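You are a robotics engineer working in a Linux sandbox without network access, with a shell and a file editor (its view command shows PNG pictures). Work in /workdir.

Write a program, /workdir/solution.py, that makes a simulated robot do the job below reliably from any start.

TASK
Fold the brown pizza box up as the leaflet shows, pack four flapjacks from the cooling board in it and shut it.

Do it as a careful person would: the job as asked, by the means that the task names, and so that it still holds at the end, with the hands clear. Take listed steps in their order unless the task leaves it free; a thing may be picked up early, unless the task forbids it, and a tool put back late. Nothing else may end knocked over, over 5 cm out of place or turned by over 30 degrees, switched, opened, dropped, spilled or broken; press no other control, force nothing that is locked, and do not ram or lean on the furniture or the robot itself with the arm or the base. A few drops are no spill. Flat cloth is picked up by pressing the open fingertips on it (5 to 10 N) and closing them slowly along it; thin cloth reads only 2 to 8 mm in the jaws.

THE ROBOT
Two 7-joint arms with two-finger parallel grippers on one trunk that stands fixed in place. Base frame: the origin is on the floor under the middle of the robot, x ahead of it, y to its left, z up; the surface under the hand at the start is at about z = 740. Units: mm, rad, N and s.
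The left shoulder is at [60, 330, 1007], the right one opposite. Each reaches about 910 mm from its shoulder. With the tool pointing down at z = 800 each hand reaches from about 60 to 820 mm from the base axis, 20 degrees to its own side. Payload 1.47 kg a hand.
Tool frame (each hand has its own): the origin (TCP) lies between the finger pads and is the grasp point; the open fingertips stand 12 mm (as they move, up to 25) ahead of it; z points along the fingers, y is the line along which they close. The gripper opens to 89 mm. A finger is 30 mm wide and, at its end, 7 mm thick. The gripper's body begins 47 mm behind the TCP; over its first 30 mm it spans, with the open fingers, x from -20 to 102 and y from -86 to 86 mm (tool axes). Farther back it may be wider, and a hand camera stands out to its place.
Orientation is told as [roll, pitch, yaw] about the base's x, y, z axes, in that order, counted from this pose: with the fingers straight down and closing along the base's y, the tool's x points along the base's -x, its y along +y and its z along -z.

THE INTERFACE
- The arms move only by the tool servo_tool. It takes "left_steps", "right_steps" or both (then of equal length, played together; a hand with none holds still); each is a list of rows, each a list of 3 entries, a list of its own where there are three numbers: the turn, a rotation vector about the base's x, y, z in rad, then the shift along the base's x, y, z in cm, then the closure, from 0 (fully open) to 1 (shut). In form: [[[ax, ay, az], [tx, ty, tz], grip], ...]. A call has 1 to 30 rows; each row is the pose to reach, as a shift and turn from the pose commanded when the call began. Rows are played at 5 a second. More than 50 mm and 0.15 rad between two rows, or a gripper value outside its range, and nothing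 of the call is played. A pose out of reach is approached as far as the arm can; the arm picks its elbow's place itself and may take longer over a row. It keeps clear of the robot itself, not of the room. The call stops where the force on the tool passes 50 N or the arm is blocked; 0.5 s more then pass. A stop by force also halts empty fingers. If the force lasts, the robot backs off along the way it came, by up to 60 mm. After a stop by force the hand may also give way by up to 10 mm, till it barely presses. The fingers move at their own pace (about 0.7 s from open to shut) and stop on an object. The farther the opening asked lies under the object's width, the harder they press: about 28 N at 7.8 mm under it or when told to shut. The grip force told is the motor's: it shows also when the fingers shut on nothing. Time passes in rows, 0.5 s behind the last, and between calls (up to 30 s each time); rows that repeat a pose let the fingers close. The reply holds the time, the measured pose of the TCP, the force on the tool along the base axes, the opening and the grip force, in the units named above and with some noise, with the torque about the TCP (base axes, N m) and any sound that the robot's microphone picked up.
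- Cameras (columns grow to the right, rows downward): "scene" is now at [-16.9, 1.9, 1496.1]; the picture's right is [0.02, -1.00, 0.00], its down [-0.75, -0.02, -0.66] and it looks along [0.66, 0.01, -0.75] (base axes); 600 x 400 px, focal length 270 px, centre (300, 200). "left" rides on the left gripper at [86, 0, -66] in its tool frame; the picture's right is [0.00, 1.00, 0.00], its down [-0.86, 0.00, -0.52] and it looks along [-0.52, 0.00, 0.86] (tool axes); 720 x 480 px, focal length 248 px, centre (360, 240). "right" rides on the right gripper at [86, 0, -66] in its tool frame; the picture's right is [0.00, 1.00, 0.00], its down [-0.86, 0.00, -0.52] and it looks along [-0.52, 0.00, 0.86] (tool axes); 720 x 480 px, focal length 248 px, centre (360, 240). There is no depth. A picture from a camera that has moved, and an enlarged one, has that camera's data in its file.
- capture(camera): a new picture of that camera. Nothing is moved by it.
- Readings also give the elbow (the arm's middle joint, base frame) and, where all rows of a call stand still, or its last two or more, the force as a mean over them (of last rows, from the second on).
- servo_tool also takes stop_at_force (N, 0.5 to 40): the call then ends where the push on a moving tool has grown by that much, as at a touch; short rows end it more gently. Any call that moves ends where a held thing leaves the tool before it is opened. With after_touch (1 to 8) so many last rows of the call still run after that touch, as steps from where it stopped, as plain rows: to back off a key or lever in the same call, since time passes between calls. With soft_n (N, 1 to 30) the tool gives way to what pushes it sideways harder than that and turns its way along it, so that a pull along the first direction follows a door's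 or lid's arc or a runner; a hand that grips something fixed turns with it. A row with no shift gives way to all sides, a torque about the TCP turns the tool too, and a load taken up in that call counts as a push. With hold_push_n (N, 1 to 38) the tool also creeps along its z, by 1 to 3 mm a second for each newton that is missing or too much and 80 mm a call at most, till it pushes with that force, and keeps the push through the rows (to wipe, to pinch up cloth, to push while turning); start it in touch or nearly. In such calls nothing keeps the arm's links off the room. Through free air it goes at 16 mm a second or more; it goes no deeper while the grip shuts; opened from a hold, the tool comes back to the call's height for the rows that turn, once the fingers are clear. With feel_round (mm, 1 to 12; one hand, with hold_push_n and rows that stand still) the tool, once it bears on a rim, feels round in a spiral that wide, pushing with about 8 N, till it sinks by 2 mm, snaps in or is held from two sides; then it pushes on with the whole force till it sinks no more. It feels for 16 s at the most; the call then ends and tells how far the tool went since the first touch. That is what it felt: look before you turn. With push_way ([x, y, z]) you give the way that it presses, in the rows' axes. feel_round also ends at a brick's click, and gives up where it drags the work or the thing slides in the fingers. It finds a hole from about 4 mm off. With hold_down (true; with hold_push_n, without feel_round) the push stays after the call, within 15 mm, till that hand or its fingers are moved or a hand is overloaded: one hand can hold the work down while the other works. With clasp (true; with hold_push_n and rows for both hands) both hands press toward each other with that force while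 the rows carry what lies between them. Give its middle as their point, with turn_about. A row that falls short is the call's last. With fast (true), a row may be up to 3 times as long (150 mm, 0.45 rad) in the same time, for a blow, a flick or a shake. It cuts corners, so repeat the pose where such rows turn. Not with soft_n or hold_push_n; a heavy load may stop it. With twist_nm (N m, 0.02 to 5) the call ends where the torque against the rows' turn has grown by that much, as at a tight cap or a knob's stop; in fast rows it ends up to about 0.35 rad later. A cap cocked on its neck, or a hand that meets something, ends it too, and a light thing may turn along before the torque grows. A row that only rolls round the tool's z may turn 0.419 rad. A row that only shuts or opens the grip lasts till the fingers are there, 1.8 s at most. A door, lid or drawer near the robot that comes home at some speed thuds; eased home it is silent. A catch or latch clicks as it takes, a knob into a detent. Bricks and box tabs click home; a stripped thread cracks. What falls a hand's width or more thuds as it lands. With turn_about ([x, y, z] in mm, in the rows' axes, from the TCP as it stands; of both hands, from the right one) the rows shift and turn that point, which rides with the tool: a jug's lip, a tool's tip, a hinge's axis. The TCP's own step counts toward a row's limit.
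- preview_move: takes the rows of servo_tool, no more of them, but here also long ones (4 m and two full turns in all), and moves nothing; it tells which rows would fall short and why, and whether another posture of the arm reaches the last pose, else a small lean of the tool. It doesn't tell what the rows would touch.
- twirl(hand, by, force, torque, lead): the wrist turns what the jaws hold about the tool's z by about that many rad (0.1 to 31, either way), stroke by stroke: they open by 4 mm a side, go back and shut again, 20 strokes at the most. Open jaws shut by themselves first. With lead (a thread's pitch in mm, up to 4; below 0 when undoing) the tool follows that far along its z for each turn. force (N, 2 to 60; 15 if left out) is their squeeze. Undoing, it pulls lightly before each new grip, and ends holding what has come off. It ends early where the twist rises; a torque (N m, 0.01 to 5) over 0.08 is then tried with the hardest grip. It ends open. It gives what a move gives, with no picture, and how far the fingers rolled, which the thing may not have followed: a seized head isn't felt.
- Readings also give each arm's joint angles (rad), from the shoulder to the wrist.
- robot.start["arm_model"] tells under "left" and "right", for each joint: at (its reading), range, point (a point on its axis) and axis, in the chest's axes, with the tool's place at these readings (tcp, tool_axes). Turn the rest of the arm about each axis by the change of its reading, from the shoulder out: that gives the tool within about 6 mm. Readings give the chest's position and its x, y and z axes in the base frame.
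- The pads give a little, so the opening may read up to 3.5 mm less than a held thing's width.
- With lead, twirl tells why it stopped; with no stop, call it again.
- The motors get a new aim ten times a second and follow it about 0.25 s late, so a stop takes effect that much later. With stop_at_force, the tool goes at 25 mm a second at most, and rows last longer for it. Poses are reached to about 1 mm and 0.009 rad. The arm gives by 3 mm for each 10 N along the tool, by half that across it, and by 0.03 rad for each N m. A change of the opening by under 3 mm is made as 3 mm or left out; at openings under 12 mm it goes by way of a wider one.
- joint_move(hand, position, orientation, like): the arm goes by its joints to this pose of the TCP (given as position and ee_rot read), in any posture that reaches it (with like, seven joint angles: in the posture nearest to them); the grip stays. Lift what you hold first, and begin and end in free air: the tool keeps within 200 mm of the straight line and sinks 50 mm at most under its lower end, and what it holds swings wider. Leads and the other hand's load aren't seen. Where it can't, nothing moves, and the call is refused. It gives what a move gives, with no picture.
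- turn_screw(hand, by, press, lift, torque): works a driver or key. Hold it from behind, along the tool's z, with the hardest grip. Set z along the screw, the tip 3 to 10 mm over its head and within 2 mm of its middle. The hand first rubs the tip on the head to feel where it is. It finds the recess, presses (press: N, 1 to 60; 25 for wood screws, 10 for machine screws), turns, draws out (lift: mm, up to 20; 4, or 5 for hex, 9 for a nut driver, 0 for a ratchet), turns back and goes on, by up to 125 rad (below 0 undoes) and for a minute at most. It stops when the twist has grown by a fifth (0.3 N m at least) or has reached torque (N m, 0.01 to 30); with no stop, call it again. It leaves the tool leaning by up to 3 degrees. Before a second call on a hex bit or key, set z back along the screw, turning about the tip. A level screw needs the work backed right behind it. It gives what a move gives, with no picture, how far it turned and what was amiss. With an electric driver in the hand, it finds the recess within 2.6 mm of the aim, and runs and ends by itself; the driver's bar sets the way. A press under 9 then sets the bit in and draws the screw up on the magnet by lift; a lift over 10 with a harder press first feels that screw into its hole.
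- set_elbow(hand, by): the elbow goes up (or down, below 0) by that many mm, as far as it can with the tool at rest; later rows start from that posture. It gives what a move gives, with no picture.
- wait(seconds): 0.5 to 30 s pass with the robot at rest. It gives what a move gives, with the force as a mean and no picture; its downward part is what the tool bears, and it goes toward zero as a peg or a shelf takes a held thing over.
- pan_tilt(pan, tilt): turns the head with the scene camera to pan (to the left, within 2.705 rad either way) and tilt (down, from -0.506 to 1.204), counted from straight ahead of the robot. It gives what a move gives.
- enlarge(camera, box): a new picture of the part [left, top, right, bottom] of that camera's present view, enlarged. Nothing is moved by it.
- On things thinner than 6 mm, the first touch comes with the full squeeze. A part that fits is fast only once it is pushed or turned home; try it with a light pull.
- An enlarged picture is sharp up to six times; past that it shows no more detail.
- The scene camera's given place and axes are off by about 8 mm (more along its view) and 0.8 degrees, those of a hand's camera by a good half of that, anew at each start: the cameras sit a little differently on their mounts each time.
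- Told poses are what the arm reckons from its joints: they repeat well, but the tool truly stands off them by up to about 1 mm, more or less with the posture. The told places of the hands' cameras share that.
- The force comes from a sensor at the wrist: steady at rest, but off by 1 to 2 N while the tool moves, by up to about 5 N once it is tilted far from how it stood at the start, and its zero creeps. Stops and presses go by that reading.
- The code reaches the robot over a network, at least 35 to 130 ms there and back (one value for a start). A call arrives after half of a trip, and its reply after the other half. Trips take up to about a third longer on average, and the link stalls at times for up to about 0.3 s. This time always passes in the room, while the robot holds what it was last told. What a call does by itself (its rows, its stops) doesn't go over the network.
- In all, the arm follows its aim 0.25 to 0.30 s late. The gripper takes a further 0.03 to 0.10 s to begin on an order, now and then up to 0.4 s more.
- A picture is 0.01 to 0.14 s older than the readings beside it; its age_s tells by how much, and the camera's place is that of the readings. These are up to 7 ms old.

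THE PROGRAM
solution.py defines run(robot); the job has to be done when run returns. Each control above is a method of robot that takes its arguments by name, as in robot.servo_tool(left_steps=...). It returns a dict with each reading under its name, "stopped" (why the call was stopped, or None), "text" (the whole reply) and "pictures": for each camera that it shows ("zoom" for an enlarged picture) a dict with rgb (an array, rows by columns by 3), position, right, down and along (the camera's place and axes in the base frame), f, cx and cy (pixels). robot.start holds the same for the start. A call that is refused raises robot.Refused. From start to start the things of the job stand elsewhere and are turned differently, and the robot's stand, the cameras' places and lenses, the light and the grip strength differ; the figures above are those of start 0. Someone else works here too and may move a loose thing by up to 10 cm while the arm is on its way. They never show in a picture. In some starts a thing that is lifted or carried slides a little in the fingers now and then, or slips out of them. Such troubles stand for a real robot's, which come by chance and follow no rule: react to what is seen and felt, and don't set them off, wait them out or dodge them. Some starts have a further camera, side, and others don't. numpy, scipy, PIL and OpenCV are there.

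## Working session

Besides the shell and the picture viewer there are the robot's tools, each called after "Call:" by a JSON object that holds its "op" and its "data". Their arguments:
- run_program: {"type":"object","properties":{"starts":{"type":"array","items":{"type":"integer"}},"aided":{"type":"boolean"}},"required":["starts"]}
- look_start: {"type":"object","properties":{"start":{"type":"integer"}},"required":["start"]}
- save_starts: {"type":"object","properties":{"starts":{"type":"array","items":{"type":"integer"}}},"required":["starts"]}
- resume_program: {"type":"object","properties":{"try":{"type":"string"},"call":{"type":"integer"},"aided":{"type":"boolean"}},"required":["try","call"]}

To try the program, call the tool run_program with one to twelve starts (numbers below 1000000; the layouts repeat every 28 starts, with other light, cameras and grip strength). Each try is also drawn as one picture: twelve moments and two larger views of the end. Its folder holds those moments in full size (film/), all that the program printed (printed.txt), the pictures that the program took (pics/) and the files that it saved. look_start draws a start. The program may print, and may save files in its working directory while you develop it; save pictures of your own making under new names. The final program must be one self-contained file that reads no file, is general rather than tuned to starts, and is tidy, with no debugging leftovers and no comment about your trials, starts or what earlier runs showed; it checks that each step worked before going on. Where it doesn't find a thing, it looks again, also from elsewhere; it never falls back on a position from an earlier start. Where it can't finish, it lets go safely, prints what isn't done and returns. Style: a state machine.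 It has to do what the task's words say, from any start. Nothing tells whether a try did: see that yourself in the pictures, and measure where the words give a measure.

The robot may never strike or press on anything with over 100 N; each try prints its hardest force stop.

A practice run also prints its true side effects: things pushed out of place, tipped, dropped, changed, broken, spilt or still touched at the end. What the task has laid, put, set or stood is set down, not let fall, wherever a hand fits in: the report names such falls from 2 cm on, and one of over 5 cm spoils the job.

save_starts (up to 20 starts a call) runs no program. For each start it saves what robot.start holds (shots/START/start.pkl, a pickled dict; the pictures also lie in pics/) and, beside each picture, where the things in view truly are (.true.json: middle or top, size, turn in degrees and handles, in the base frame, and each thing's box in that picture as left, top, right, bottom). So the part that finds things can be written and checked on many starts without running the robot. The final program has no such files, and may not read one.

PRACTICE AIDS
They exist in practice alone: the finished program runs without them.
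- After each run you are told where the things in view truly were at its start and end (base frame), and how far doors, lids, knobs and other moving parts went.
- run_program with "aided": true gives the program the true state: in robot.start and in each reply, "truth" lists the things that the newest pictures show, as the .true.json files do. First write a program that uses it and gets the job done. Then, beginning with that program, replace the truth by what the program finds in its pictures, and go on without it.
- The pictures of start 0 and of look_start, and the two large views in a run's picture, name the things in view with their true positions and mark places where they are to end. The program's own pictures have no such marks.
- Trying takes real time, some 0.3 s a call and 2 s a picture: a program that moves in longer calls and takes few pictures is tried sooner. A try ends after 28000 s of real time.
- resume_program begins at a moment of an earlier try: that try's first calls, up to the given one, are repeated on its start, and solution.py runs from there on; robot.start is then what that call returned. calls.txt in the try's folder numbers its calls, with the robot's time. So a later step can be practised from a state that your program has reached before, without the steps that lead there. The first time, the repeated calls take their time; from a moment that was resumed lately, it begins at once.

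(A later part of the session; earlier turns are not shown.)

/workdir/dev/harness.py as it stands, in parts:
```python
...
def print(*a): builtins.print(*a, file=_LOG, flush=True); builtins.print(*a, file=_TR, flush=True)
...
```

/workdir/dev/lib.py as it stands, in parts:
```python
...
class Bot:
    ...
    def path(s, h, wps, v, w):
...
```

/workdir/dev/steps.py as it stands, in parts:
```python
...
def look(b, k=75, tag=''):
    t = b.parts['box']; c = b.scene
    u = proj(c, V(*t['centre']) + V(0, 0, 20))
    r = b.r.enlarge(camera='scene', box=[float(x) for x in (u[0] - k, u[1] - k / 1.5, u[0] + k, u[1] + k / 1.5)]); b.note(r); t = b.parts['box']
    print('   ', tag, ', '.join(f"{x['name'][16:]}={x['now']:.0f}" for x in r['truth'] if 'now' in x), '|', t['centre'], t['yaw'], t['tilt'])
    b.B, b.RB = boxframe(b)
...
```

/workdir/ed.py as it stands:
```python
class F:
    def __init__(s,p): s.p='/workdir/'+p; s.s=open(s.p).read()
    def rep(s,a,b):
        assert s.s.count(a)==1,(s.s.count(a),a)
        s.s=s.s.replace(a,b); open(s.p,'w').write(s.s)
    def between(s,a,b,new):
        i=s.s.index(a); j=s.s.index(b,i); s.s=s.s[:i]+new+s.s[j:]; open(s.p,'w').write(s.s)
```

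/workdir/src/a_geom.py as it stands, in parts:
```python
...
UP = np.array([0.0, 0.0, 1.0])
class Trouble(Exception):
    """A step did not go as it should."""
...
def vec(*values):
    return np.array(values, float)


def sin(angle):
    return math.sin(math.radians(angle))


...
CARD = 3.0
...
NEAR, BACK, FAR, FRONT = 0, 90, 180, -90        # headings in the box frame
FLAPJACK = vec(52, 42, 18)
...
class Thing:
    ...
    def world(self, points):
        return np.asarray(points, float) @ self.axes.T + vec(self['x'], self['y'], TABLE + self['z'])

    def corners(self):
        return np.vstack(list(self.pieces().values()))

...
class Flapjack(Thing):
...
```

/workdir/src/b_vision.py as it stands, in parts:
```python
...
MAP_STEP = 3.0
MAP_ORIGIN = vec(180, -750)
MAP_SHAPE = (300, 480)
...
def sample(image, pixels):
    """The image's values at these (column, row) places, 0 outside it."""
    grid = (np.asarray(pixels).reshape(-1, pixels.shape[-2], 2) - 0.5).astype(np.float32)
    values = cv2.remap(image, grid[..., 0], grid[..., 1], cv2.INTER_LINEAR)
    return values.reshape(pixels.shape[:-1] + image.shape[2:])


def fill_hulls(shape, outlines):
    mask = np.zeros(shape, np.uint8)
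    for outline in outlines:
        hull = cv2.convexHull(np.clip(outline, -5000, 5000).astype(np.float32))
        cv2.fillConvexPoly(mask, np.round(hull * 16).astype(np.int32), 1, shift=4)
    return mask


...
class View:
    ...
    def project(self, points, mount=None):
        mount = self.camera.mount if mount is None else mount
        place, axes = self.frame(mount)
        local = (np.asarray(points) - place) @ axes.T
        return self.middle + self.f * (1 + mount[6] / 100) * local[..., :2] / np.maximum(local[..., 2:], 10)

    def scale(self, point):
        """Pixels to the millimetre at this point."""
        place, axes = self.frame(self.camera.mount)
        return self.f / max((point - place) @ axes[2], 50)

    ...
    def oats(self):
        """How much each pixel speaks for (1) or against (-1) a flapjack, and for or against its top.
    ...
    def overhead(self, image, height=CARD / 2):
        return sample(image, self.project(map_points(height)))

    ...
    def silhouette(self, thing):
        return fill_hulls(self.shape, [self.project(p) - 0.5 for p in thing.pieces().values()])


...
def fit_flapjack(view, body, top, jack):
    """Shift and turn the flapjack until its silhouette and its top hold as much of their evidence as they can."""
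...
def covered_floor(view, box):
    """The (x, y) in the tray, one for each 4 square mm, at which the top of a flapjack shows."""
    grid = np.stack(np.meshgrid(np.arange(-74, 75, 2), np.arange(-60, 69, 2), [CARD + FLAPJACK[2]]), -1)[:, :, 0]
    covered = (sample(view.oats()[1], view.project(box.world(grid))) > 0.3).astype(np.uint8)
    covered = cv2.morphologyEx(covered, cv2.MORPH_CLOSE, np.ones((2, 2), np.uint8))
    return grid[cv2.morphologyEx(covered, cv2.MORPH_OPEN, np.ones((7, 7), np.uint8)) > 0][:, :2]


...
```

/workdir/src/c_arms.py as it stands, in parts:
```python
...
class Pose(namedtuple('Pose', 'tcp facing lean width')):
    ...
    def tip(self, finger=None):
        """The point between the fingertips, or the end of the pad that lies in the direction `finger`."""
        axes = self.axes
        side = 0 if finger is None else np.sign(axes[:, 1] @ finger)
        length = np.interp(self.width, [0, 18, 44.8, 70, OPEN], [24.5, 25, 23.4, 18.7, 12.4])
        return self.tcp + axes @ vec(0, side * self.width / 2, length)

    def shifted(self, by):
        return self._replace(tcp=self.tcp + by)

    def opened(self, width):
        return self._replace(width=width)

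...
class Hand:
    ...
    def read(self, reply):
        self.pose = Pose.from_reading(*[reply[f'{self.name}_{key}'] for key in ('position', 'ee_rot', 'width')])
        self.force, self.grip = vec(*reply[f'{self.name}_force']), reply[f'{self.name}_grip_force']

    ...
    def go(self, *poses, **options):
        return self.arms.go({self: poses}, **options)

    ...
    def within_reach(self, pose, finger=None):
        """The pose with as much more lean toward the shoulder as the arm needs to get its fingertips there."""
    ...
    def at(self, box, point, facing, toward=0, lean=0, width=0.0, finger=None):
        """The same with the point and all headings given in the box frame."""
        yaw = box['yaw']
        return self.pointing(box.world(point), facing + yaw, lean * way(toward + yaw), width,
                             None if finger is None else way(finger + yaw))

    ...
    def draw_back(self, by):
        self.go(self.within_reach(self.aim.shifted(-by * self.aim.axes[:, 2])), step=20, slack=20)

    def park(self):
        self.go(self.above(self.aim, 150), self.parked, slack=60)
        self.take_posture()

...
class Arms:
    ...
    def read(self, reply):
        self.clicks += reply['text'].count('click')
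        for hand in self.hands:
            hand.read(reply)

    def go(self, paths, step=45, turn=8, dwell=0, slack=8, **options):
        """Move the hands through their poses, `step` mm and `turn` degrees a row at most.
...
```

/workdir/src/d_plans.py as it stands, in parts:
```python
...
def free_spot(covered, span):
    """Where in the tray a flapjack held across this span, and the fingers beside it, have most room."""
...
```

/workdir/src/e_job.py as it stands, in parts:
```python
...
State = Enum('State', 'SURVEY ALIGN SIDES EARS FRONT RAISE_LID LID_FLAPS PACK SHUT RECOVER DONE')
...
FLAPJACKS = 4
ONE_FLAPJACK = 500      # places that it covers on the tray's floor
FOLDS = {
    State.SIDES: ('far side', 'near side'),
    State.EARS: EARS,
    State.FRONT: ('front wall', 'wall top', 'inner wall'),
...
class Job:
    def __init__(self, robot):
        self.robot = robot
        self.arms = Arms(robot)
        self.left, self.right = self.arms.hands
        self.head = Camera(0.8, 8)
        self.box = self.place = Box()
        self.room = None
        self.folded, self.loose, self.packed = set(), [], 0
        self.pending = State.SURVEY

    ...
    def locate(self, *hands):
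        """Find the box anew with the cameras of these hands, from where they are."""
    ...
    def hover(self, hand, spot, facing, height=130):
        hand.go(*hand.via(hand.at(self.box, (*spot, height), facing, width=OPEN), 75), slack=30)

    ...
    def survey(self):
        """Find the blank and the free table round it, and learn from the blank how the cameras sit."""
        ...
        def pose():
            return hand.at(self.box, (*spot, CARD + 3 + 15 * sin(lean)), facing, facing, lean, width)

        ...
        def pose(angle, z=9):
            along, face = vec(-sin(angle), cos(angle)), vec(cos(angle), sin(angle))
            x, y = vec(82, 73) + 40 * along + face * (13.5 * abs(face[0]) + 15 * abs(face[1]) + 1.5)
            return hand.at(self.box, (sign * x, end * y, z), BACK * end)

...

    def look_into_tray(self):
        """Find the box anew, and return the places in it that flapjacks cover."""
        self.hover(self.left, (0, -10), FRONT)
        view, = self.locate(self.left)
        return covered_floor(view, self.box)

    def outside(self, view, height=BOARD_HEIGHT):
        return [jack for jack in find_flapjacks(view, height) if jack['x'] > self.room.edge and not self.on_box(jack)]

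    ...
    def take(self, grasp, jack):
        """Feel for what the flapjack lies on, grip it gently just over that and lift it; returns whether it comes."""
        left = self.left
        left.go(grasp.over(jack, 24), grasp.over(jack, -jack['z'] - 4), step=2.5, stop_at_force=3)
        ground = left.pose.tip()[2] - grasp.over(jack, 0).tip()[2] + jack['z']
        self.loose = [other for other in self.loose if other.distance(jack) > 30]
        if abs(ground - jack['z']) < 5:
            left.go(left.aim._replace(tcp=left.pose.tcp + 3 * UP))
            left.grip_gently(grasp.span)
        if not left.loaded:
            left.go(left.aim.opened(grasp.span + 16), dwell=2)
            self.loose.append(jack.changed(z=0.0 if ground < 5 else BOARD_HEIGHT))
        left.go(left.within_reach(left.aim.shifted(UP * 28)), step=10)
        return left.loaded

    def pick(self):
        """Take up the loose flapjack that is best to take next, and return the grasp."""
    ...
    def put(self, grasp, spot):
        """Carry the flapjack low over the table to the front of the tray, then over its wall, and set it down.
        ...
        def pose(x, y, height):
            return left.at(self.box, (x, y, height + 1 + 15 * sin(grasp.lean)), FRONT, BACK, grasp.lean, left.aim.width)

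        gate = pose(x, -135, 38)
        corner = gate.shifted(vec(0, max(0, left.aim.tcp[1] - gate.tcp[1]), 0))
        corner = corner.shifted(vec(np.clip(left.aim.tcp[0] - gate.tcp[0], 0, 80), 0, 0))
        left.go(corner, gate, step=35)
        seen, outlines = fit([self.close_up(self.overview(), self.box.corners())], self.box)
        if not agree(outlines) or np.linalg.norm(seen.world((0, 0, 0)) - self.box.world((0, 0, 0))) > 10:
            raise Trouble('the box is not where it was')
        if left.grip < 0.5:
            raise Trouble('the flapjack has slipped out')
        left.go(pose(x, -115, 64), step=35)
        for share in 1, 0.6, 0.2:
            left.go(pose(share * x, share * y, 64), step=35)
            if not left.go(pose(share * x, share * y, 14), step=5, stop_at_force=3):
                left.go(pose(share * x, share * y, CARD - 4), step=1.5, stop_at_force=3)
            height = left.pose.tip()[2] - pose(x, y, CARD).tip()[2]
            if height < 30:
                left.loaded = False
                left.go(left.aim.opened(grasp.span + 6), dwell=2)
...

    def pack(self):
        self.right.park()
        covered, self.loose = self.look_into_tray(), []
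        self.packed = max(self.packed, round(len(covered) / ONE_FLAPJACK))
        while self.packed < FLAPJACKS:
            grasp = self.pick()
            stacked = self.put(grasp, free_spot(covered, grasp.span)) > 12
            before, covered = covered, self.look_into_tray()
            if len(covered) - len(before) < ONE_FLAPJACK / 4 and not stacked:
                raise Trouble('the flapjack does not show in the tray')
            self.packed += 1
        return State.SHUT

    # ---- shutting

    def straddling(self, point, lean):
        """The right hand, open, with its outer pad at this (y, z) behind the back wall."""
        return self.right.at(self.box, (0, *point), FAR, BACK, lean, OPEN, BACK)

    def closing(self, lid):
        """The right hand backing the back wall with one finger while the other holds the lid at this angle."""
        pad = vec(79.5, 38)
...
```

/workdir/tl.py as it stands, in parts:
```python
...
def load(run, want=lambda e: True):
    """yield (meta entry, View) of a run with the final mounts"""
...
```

```bash
cd /workdir; cat tl.py | head -30; ls runs | tail -45 | tr '\n' ' '; nproc; python3 - <<'P'
import json,glob
f=sorted(glob.glob('/workdir/shots/15/**/*scene*.true.json',recursive=True))
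print(f)
if f:
    t=json.load(open(f[0]))
    for x in (t if isinstance(t,list) else t.get('things',t)): print(str(x)[:200])
P
```

```text
import zlib,base64,json,glob,os,sys,pickle,time
for f in sorted(glob.glob('/workdir/src/[a-d]*.py')): exec(open(f).read())
from PIL import Image
np.set_printoptions(precision=1, suppress=True, linewidth=200)
def pic(path):
    p=json.load(open(path[:-4]+'.json')); p['rgb']=np.asarray(Image.open(path).convert('RGB')); return p
def short(n): return n.replace('brown pizza box', '').strip().replace('right', 'near').replace('left', 'far').replace('lid wing', 'wing').replace('lid flap', 'flap') or 'box'
def load(run, want=lambda e: True):
    """yield (meta entry, View) of a run with the final mounts"""
    m=json.load(open(f'/workdir/runs/{run}/meta.json'))
    files=sorted([f for f in glob.glob(f'/workdir/runs/{run}/pics/*.png') if not os.path.basename(f).startswith('000_')],key=lambda f:int(os.path.basename(f).split('_')[0]))
    files=files[-len(m):]
    cams={k:Camera(1,1) for k in ('scene','left','right')}
    for k in cams: cams[k].mount=np.array(m[-1]['mounts'][k])
    if any(e['state']!='survey' and e['state']!='SURVEY' for e in m):
        sv=[(e,View(cams[e['cam']],pic(f))) for e,f in zip(m,files) if e['state'] in('survey','SURVEY')][:8]
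        if sv:
            for c in cams.values(): c.settle_colours([v for e,v in sv],truebox(sv[0][0]))
    try: edge=pickle.loads(zlib.decompress(base64.b64decode(list(json.load(open(f'/workdir/runs/{run}/snaps.json')).values())[0][1])))['room']['edge']
    except Exception: edge=0
    for e,f in zip(m,files):
        assert f.endswith(e['kind']+'.png'),(f,e['kind'])
        if want(e) or cams[e['cam']].card is None:
            p=pic(f); v=View(cams[e['cam']],p,edge); v.rgb=p['rgb']; v.file=f
            if want(e): yield e,v
def truebox(e):
    t={short(x['name']):x for x in e['truth']}
    if 'box' not in t: return None
    b=Box(**{**e['box'],**dict(x=t['box']['centre'][0],y=t['box']['centre'][1],yaw=t['box']['yaw']),**{k:v['now'] for k,v in t.items() if 'now' in v}})
    L=b.changed(x=0,y=0,yaw=0).pieces(); K=[k for k in t if k in L and 'now' in t[k]]
073_start105 073_start106 073_start107 073_start108 073_start109 073_start110 073_start111 074_start101 074_start109 074_start110 074_start112 074_start114 074_start116 074_start117 074_start118 074_start120 074_start121 074_start124 074_start48 075_start196 075_start197 075_start198 075_start199 075_start200 075_start201 075_start202 075_start203 075_start204 075_start205 075_start206 075_start207 076_start200 077_start208 077_start209 077_start210 077_start211 077_start212 077_start213 077_start214 077_start215 077_start216 077_start217 077_start218 077_start228 078_start211 2
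['/workdir/shots/15/pics/000_scene.true.json']
{'name': 'brown pizza box', 'centre': [583.0, -182.0, 741.0], 'size': [163.0, 153.0, 3.0], 'yaw': 177.0, 'tilt': 0, 'foot_top_z': [740.0, 743.0], 'box': [369, 243, 423, 295]}
{'name': 'flapjack', 'centre': [599.0, 164.0, 759.0], 'size': [52.0, 42.0, 18.0], 'yaw': 126.0, 'tilt': 0, 'foot_top_z': [750.0, 768.0], 'box': [277, 237, 296, 254]}
{'name': 'brown pizza box inside', 'top': [583.0, -184.0, 743.0], 'size': [136.0, 116.0], 'yaw': 177.0}
{'name': 'flapjack', 'centre': [733.0, 242.0, 759.0], 'size': [52.0, 42.0, 18.0], 'yaw': 123.0, 'tilt': 0, 'foot_top_z': [750.0, 768.0], 'box': [269, 208, 281, 222]}
{'name': 'flapjack', 'centre': [545.0, 105.0, 759.0], 'size': [52.0, 42.0, 18.0], 'yaw': 119.0, 'tilt': 0, 'foot_top_z': [750.0, 768.0], 'box': [292, 253, 312, 271]}
{'name': 'flapjack', 'centre': [678.0, 182.0, 759.0], 'size': [52.0, 42.0, 18.0], 'yaw': 116.0, 'tilt': 0, 'foot_top_z': [750.0, 768.0], 'box': [277, 221, 294, 235]}
{'name': 'cooling board', 'centre': [639.0, 174.0, 745.0], 'size': [130.0, 310.0, 10.0], 'yaw': 120.0, 'tilt': 0, 'foot_top_z': [740.0, 750.0], 'box': [256, 205, 322, 282]}
{'name': 'brown pizza box right side', 'centre': [477.0, -177.0, 741.0], 'moves': 'turns', 'axis': [0.05, 1.0, 0.0], 'pivot': [502.0, -178.0, 741.0], 'now': -0.0, 'shut_open': [90.0, 0.0], 'box': [369
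{'name': 'brown pizza box right back ear', 'centre': [473.0, -277.0, 741.0], 'handles': [[476.0, -298.0, 741.0]], 'moves': 'turns', 'axis': [-1.0, 0.05, 0.0], 'pivot': [473.0, -250.0, 741.0], 'now': 0
{'name': 'brown pizza box right front ear', 'centre': [483.0, -75.0, 741.0], 'handles': [[488.0, -52.0, 741.0]], 'moves': 'turns', 'axis': [1.0, -0.05, 0.0], 'pivot': [480.0, -104.0, 741.0], 'now': -0
{'name': 'brown pizza box back wall', 'centre': [578.0, -283.0, 741.0], 'moves': 'turns', 'axis': [-1.0, 0.05, 0.0], 'pivot': [579.0, -259.0, 741.0], 'now': -0.0, 'shut_open': [90.0, 0.0], 'box': [418
{'name': 'brown pizza box inner wall', 'centre': [591.0, -28.0, 741.0], 'handles': [[591.0, -12.0, 741.0]], 'moves': 'turns', 'axis': [1.0, -0.05, 0.0], 'pivot': [589.0, -51.0, 741.0], 'now': 0.0, 'sh
{'name': 'brown pizza box right lid wing', 'centre': [478.0, -377.0, 741.0], 'handles': [[464.0, -387.0, 741.0]], 'moves': 'turns', 'axis': [0.05, 1.0, 0.0], 'pivot': [496.0, -375.0, 741.0], 'now': 0.
{'name': 'brown pizza box front wall', 'centre': [588.0, -82.0, 741.0], 'moves': 'turns', 'axis': [1.0, -0.05, 0.0], 'pivot': [587.0, -106.0, 741.0], 'now': -0.0, 'shut_open': [90.0, 0.0], 'box': [352
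{'name': 'brown pizza box wall top', 'centre': [589.0, -54.0, 741.0], 'moves': 'turns', 'axis': [1.0, -0.05, 0.0], 'pivot': [589.0, -58.0, 741.0], 'now': -0.0, 'shut_open': [90.0, 0.0], 'box': [350, 2
{'name': 'brown pizza box lid', 'centre': [573.0, -379.0, 741.0], 'moves': 'turns', 'axis': [-1.0, 0.05, 0.0], 'pivot': [577.0, -307.0, 741.0], 'now': 0.0, 'shut_open': [90.0, 0.0], 'box': [434, 254, 
```

```bash
cd /workdir; cp -r src src_bak9; python3 - <<'P'
exec(open('/workdir/ed.py').read())
f=F('src/e_job.py')
f.rep("""ONE_FLAPJACK = 500      # places that it covers on the tray's floor
""","""ONE_FLAPJACK = 500      # places that it covers on the tray's floor
CARRY = 47              # a flapjack's height on its way: clear of the others, even if it sags in the fingers
OVER_WALL = 74
""")
f.rep("""        self.room = None
        self.folded,""","""        self.room = self.covered = None
        self.folded,""")
f.between("    def look_into_tray(self):","    def outside(",'''    def look_into_tray(self):
        """Note the places in the tray that flapjacks cover; returns whether one has come since the last look."""
        self.hover(self.left, (0, -10), FRONT)
        view, = self.locate(self.left)
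        before, self.covered = self.covered, covered_floor(view, self.box)
        return before is not None and len(self.covered) - len(before) > ONE_FLAPJACK / 3

''')
f.rep("left.go(left.within_reach(left.aim.shifted(UP * 28)), step=10)","left.go(left.within_reach(left.aim.shifted(UP * (CARRY - jack['z']))), step=10)")
f.rep("""            return left.at(self.box, (x, y, height + 1 + 15 * sin(grasp.lean)), FRONT, BACK, grasp.lean, left.aim.width)

        gate = pose(x, -135, 38)
""","""            return left.at(self.box, (x, y, height + 15 * sin(grasp.lean)), FRONT, BACK, grasp.lean, left.aim.width)

        gate, over_gate = pose(x, -135, CARRY), pose(x, -135, OVER_WALL)
""")
f.between("        left.go(pose(x, -115, 64), step=35)","    def pack(self):",'''        rise = over_gate
        for u, v in np.outer((1, 0.6, 0.2), spot):
            left.go(rise, *[pose(u, v, OVER_WALL)] * 2, pose(u, v, CARRY + 4), step=35)
            if not left.go(pose(u, v, 15), step=5, stop_at_force=3):
                left.go(pose(u, v, CARD - 3), step=1.5, stop_at_force=3)
            height = left.pose.tip()[2] - pose(u, v, CARD + 1).tip()[2]
            if height < 30:
                left.loaded = False
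                left.go(left.aim.opened(grasp.span + 6), dwell=2)
                left.draw_back(60)
                return height
            rise = pose(u, v, OVER_WALL)
        left.go(rise, over_gate, over_gate, gate, step=35)
        raise Trouble('the flapjack does not go into the tray')

''')
f.between("    def pack(self):","    # ---- shutting",'''    def pack(self):
        self.right.park()
        self.loose = []
        self.packed += self.look_into_tray()
        while self.packed < FLAPJACKS:
            grasp = self.pick()
            stacked = self.put(grasp, free_spot(self.covered, grasp.span)) > 16
            if not self.look_into_tray() and not stacked:
                raise Trouble('the flapjack does not show in the tray')
            self.packed += 1
        return State.SHUT

''')
P
cat > t25.py <<'P'
# plain-side-up experiments: list candidates with their scores
exec(open('t20.py').read().split("if __name__")[0])
def cands(view,height):
    (body, top), out = view.oats(), []
    lit=np.maximum(top,0.6*(top+body))
    for _ in range(12):
        patches = cv2.blur(view.overhead(lit, height + FLAPJACK[2]), (11, 11))
        if patches.max() < 0.4: break
        x, y = MAP_ORIGIN + MAP_STEP * vec(*np.unravel_index(patches.argmax(), MAP_SHAPE))
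        jack = fit_flapjack(view, body, top, Flapjack(x=x, y=y, z=height))
        face = view.project(jack.world([[(u, v, FLAPJACK[2]) for u in range(-20, 21, 4)] for v in range(-15, 16, 3)]))
        shades = sample(view.darkest, face)
        old=shades.min() > 15 and np.median(abs(np.diff(shades))) > 3 and sample(top, face).mean() > 0.5
        inside=view.silhouette(jack); k=2*int(6*view.scale(jack.world((0,0,0))))+1
        ring=cv2.dilate(inside,np.ones((k,k),np.uint8))>inside
        out.append((jack,old,shades.min(),body[inside>0].mean() if inside.any() else 0,body[ring].mean() if ring.any() else 0,sample(top,face).mean(),patches.max()))
        m=cv2.dilate(fill_hulls(view.shape, [view.project(jack.corners()[4:])]), np.ones((3, 3), np.uint8)) > 0
        top[m] = -1; lit[m]=-1
    return out
if __name__=='__main__':
    b0,view=survey('077_start211')
    for n in (484,580,481,410,376):
      for h in (0,10):
        t=time.time(); C=cands(view(n),h); print(n,h,'%.1fs'%(time.time()-t))
        for j,*r in C: print('   %4.0f %4.0f %4.0f'%(j['x'],j['y'],j['yaw']),r[0],np.round(r[1:],2).tolist())
P
python3 t25.py
```

```text
484 0 0.8s
    476 -207   93 True [95.83000183105469, 0.9599999785423279, 0.44999998807907104, 1.0, 1.2000000476837158]
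    537 -163   88 True [75.19000244140625, 0.9800000190734863, 0.7300000190734863, 0.9900000095367432, 1.2000000476837158]
    535 -215   -5 True [53.86000061035156, 0.9100000262260437, 0.36000001430511475, 0.9900000095367432, 1.2000000476837158]
    510  -10   90 False [96.51000213623047, 0.9700000286102295, -0.9200000166893005, 0.09000000357627869, 0.7900000214576721]
    484 -142  141 False [12.329999923706055, 0.8899999856948853, 0.8199999928474426, -0.05999999865889549, 0.5199999809265137]
    438 -308   34 False [27.65999984741211, 0.7900000214576721, 0.2199999988079071, -0.3400000035762787, 0.44999998807907104]
    860 -216   16 False [64.1500015258789, 0.7699999809265137, 0.12999999523162842, -0.3400000035762787, 0.4399999976158142]
    569 -305  -16 False [27.639999389648438, 0.8299999833106995, 0.36000001430511475, -0.49000000953674316, 0.4000000059604645]
484 10 0.7s
    478 -191   90 True [86.54000091552734, 0.9100000262260437, 0.3799999952316284, 1.0, 1.2000000476837158]
    534 -149   89 True [52.099998474121094, 0.9800000190734863, 0.6200000047683716, 0.9900000095367432, 1.2000000476837158]
    528 -196   46 True [28.93000030517578, 0.8199999928474426, 0.44999998807907104, 0.8299999833106995, 1.2000000476837158]
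    508   -6   89 False [96.30000305175781, 0.8199999928474426, -1.0, 0.18000000715255737, 0.7599999904632568]
    480 -130  138 False [12.609999656677246, 0.8999999761581421, 0.8100000023841858, -0.14000000059604645, 0.46000000834465027]
    842 -203  111 False [63.15999984741211, 0.7699999809265137, 0.05999999865889549, -0.33000001311302185, 0.4300000071525574]
    444 -282   44 False [28.3799991607666, 0.7799999713897705, 0.11999999731779099, -0.4099999964237213, 0.4099999964237213]
580 0 0.7s
    476 -205   91 True [93.94000244140625, 0.9800000190734863, 0.4099999964237213, 1.0, 1.2000000476837158]
    537 -130   90 False [8.680000305175781, 0.9300000071525574, 0.8399999737739563, 0.8399999737739563, 1.2000000476837158]
    536 -185   89 True [49.04999923706055, 1.0, 0.6600000262260437, 0.9399999976158142, 1.2000000476837158]
    510  -10   88 False [98.77999877929688, 1.0, -0.8299999833106995, 0.019999999552965164, 0.7400000095367432]
    531 -221   49 False [11.199999809265137, 0.8399999737739563, 0.4699999988079071, 0.14000000059604645, 0.6100000143051147]
    844 -411  -35 False [69.54000091552734, 0.6899999976158142, -0.14000000059604645, -0.019999999552965164, 0.550000011920929]
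    922 -476  -13 False [65.66000366210938, 0.6000000238418579, -0.05000000074505806, -0.1599999964237213, 0.4099999964237213]
580 10 0.6s
    477 -196   92 True [92.88999938964844, 0.9300000071525574, 0.30000001192092896, 1.0, 1.2000000476837158]
    536 -150   86 True [34.220001220703125, 0.9900000095367432, 0.4000000059604645, 0.9300000071525574, 1.2000000476837158]
    533 -204   82 False [11.579999923706055, 0.9599999785423279, 0.4099999964237213, 0.7599999904632568, 1.2000000476837158]
    509  -11   87 False [95.45999908447266, 0.8899999856948853, -0.9900000095367432, 0.05000000074505806, 0.7300000190734863]
    538 -114    0 False [5.099999904632568, 0.8899999856948853, 0.3499999940395355, 0.17000000178813934, 0.6200000047683716]
    829 -394  -35 False [69.30999755859375, 0.6600000262260437, -0.23999999463558197, -0.009999999776482582, 0.550000011920929]
481 0 0.4s
    538 -146   90 True [112.44000244140625, 0.949999988079071, 0.5299999713897705, 0.949999988079071, 1.1699999570846558]
    538 -201   90 True [111.75, 0.9399999976158142, 0.5699999928474426, 0.9200000166893005, 1.149999976158142]
    477 -202   90 True [120.7300033569336, 0.9300000071525574, 0.7099999785423279, 0.9200000166893005, 1.1399999856948853]
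    508  -10   90 True [116.83999633789062, 0.8899999856948853, -0.9700000286102295, 0.7900000214576721, 1.0099999904632568]
    472 -311  105 False [60.75, 0.3799999952316284, -0.3799999952316284, -0.009999999776482582, 0.6100000143051147]
481 10 0.4s
    531 -151   89 True [60.40999984741211, 0.949999988079071, 0.5600000023841858, 0.8799999952316284, 1.1699999570846558]
    530 -198   93 True [111.7300033569336, 0.9100000262260437, 0.6299999952316284, 0.7599999904632568, 1.149999976158142]
    470 -200   90 True [117.80999755859375, 0.9200000166893005, 0.7200000286102295, 0.9200000166893005, 1.1399999856948853]
    501  -10   89 True [116.27999877929688, 0.8799999952316284, -0.9800000190734863, 0.800000011920929, 1.0199999809265137]
    466 -309  105 False [55.0099983215332, 0.38999998569488525, -0.4000000059604645, -0.03999999910593033, 0.6200000047683716]
410 0 0.5s
    487   74  100 True [81.3499984741211, 0.9399999976158142, -0.5600000023841858, 1.0, 1.2000000476837158]
    512  158   66 True [92.52999877929688, 1.0, -0.07999999821186066, 1.0, 1.2000000476837158]
    530 -168   90 True [97.62000274658203, 0.9800000190734863, -0.0, 0.9800000190734863, 1.2000000476837158]
    510   -9   90 False [94.31999969482422, 0.9800000190734863, -1.0, 0.18000000715255737, 0.800000011920929]
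410 10 0.4s
    494   68  100 True [44.93000030517578, 0.8199999928474426, -0.6000000238418579, 1.0, 1.2000000476837158]
    515  144   66 True [87.18000030517578, 0.9900000095367432, -0.3499999940395355, 1.0, 1.2000000476837158]
    532 -163   90 True [92.0999984741211, 0.949999988079071, -0.25, 0.9800000190734863, 1.190000057220459]
    514  -12   90 False [96.41999816894531, 0.7799999713897705, -1.0, 0.28999999165534973, 0.8199999928474426]
376 0 0.6s
    592  155  125 True [84.97000122070312, 0.9800000190734863, 0.0, 0.9900000095367432, 1.2000000476837158]
    532   90  119 True [86.06999969482422, 0.9599999785423279, 0.05999999865889549, 0.9100000262260437, 1.1799999475479126]
    681  176  116 True [69.41999816894531, 0.9900000095367432, 0.05000000074505806, 0.9900000095367432, 1.1799999475479126]
    521 -106  126 True [37.88999938964844, 0.9399999976158142, 0.7200000286102295, 0.8100000023841858, 1.149999976158142]
    553  -81   16 False [30.90999984741211, 0.9599999785423279, 0.7400000095367432, -0.3700000047683716, 0.47999998927116394]
    490  -92   12 False [0.0, 0.949999988079071, 0.8500000238418579, -0.38999998569488525, 0.4699999988079071]
376 10 0.5s
    678  182  116 True [61.81999969482422, 0.9599999785423279, -0.5899999737739563, 0.9900000095367432, 1.190000057220459]
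    599  163  126 True [75.0199966430664, 0.9800000190734863, -0.4000000059604645, 0.9800000190734863, 1.190000057220459]
    545  104  120 True [84.83999633789062, 0.9599999785423279, -0.20000000298023224, 0.9200000166893005, 1.1699999570846558]
    530  -70  126 True [36.7599983215332, 0.9300000071525574, 0.7300000190734863, 0.6800000071525574, 1.1200000047683716]
    557  -41  116 False [31.149999618530273, 0.9800000190734863, 0.8100000023841858, -0.6299999952316284, 0.4099999964237213]
```

```bash
cd /workdir; cat > t26.py <<'P'
exec(open('t25.py').read().split("if __name__=='__main__':\n    b0,view=survey('077_start211')")[0])
for run in sys.argv[1:]:
    b0,view=survey(run)
    fs=sorted(glob.glob(f'runs/{run}/pics/*.png'),key=lambda f:int(os.path.basename(f).split('_')[0]))
    fs=[f for f in fs if f.endswith(('left.png','zoom.png'))][-26:-2]
    best=0
    for f in fs:
        n=int(os.path.basename(f).split('_')[0]); v=view(n)
        for j,old,smin,i,r,t,p in cands(v,10):
            if not old and smin>15 and i-r>1.25: print(run,n,f[-8:-4],'%4.0f %4.0f'%(j['x'],j['y']),'in %.2f ring %.2f top %.2f p %.2f'%(i,r,t,p),flush=True)
    print(run,'done',flush=True)
P
R=($(ls runs | grep -E '^(075|077)_')); (OMP_NUM_THREADS=1 python3 t26.py ${R[@]:0:12} > /tmp/a.txt 2>&1 &) ; OMP_NUM_THREADS=1 timeout 560 python3 t26.py ${R[@]:12} > /tmp/b.txt 2>&1; cat /tmp/a.txt /tmp/b.txt
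```

```text
075_start196 done
075_start197 done
075_start198 done
075_start199 done
075_start200 done
075_start201 done
075_start202 done
075_start203 done
075_start204 226 left  885 -639 in 0.44 ring -0.81 top 0.42 p 0.86
075_start204 254 left  886 -640 in 0.44 ring -0.84 top 0.54 p 0.89
075_start204 282 left  885 -642 in 0.54 ring -0.85 top 0.29 p 0.71
075_start204 done
075_start205 done
075_start206 done
075_start207 296 left  871 -633 in 0.53 ring -0.82 top 0.34 p 0.73
075_start207 323 left  873 -631 in 0.55 ring -0.84 top 0.35 p 0.77
075_start207 351 left  868 -628 in 0.52 ring -0.82 top 0.23 p 0.70
075_start207 done
077_start208 done
077_start209 266 left  981 -650 in 0.66 ring -0.62 top 0.76 p 1.04
077_start209 322 left  976 -644 in 0.63 ring -0.71 top 1.00 p 1.13
077_start209 done
077_start210 done
077_start211 498 left  508   -6 in 0.82 ring -1.00 top 0.18 p 0.78
077_start211 505 left  508   -6 in 0.81 ring -1.00 top 0.21 p 0.77
077_start211 512 left  509   -5 in 0.79 ring -1.00 top 0.19 p 0.77
077_start211 519 left  508   -6 in 0.81 ring -1.00 top 0.16 p 0.78
077_start211 526 left  508   -6 in 0.80 ring -1.00 top 0.17 p 0.76
077_start211 533 left  509   -6 in 0.79 ring -1.00 top 0.17 p 0.77
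077_start211 540 left  509   -6 in 0.79 ring -1.00 top 0.17 p 0.76
077_start211 547 left  509   -6 in 0.79 ring -0.99 top 0.15 p 0.76
077_start211 554 left  509   -5 in 0.81 ring -1.00 top 0.19 p 0.77
077_start211 561 left  509   -6 in 0.81 ring -1.00 top 0.20 p 0.78
077_start211 580 left  509  -11 in 0.89 ring -0.99 top 0.05 p 0.73
077_start211 done
077_start212 done
077_start213 376 left 1012 -670 in 0.62 ring -0.77 top -0.03 p 0.56
077_start213 410 left 1015 -670 in 0.50 ring -0.81 top 0.17 p 0.64
077_start213 437 left 1009 -667 in 0.56 ring -0.81 top 0.10 p 0.60
077_start213 done
077_start214 done
077_start215 done
077_start216 263 left  970 -731 in 0.60 ring -0.82 top -0.24 p 0.48
077_start216 297 left  976 -737 in 0.57 ring -0.77 top -0.15 p 0.55
077_start216 done
077_start217 done
077_start218 done
077_start228 done
```

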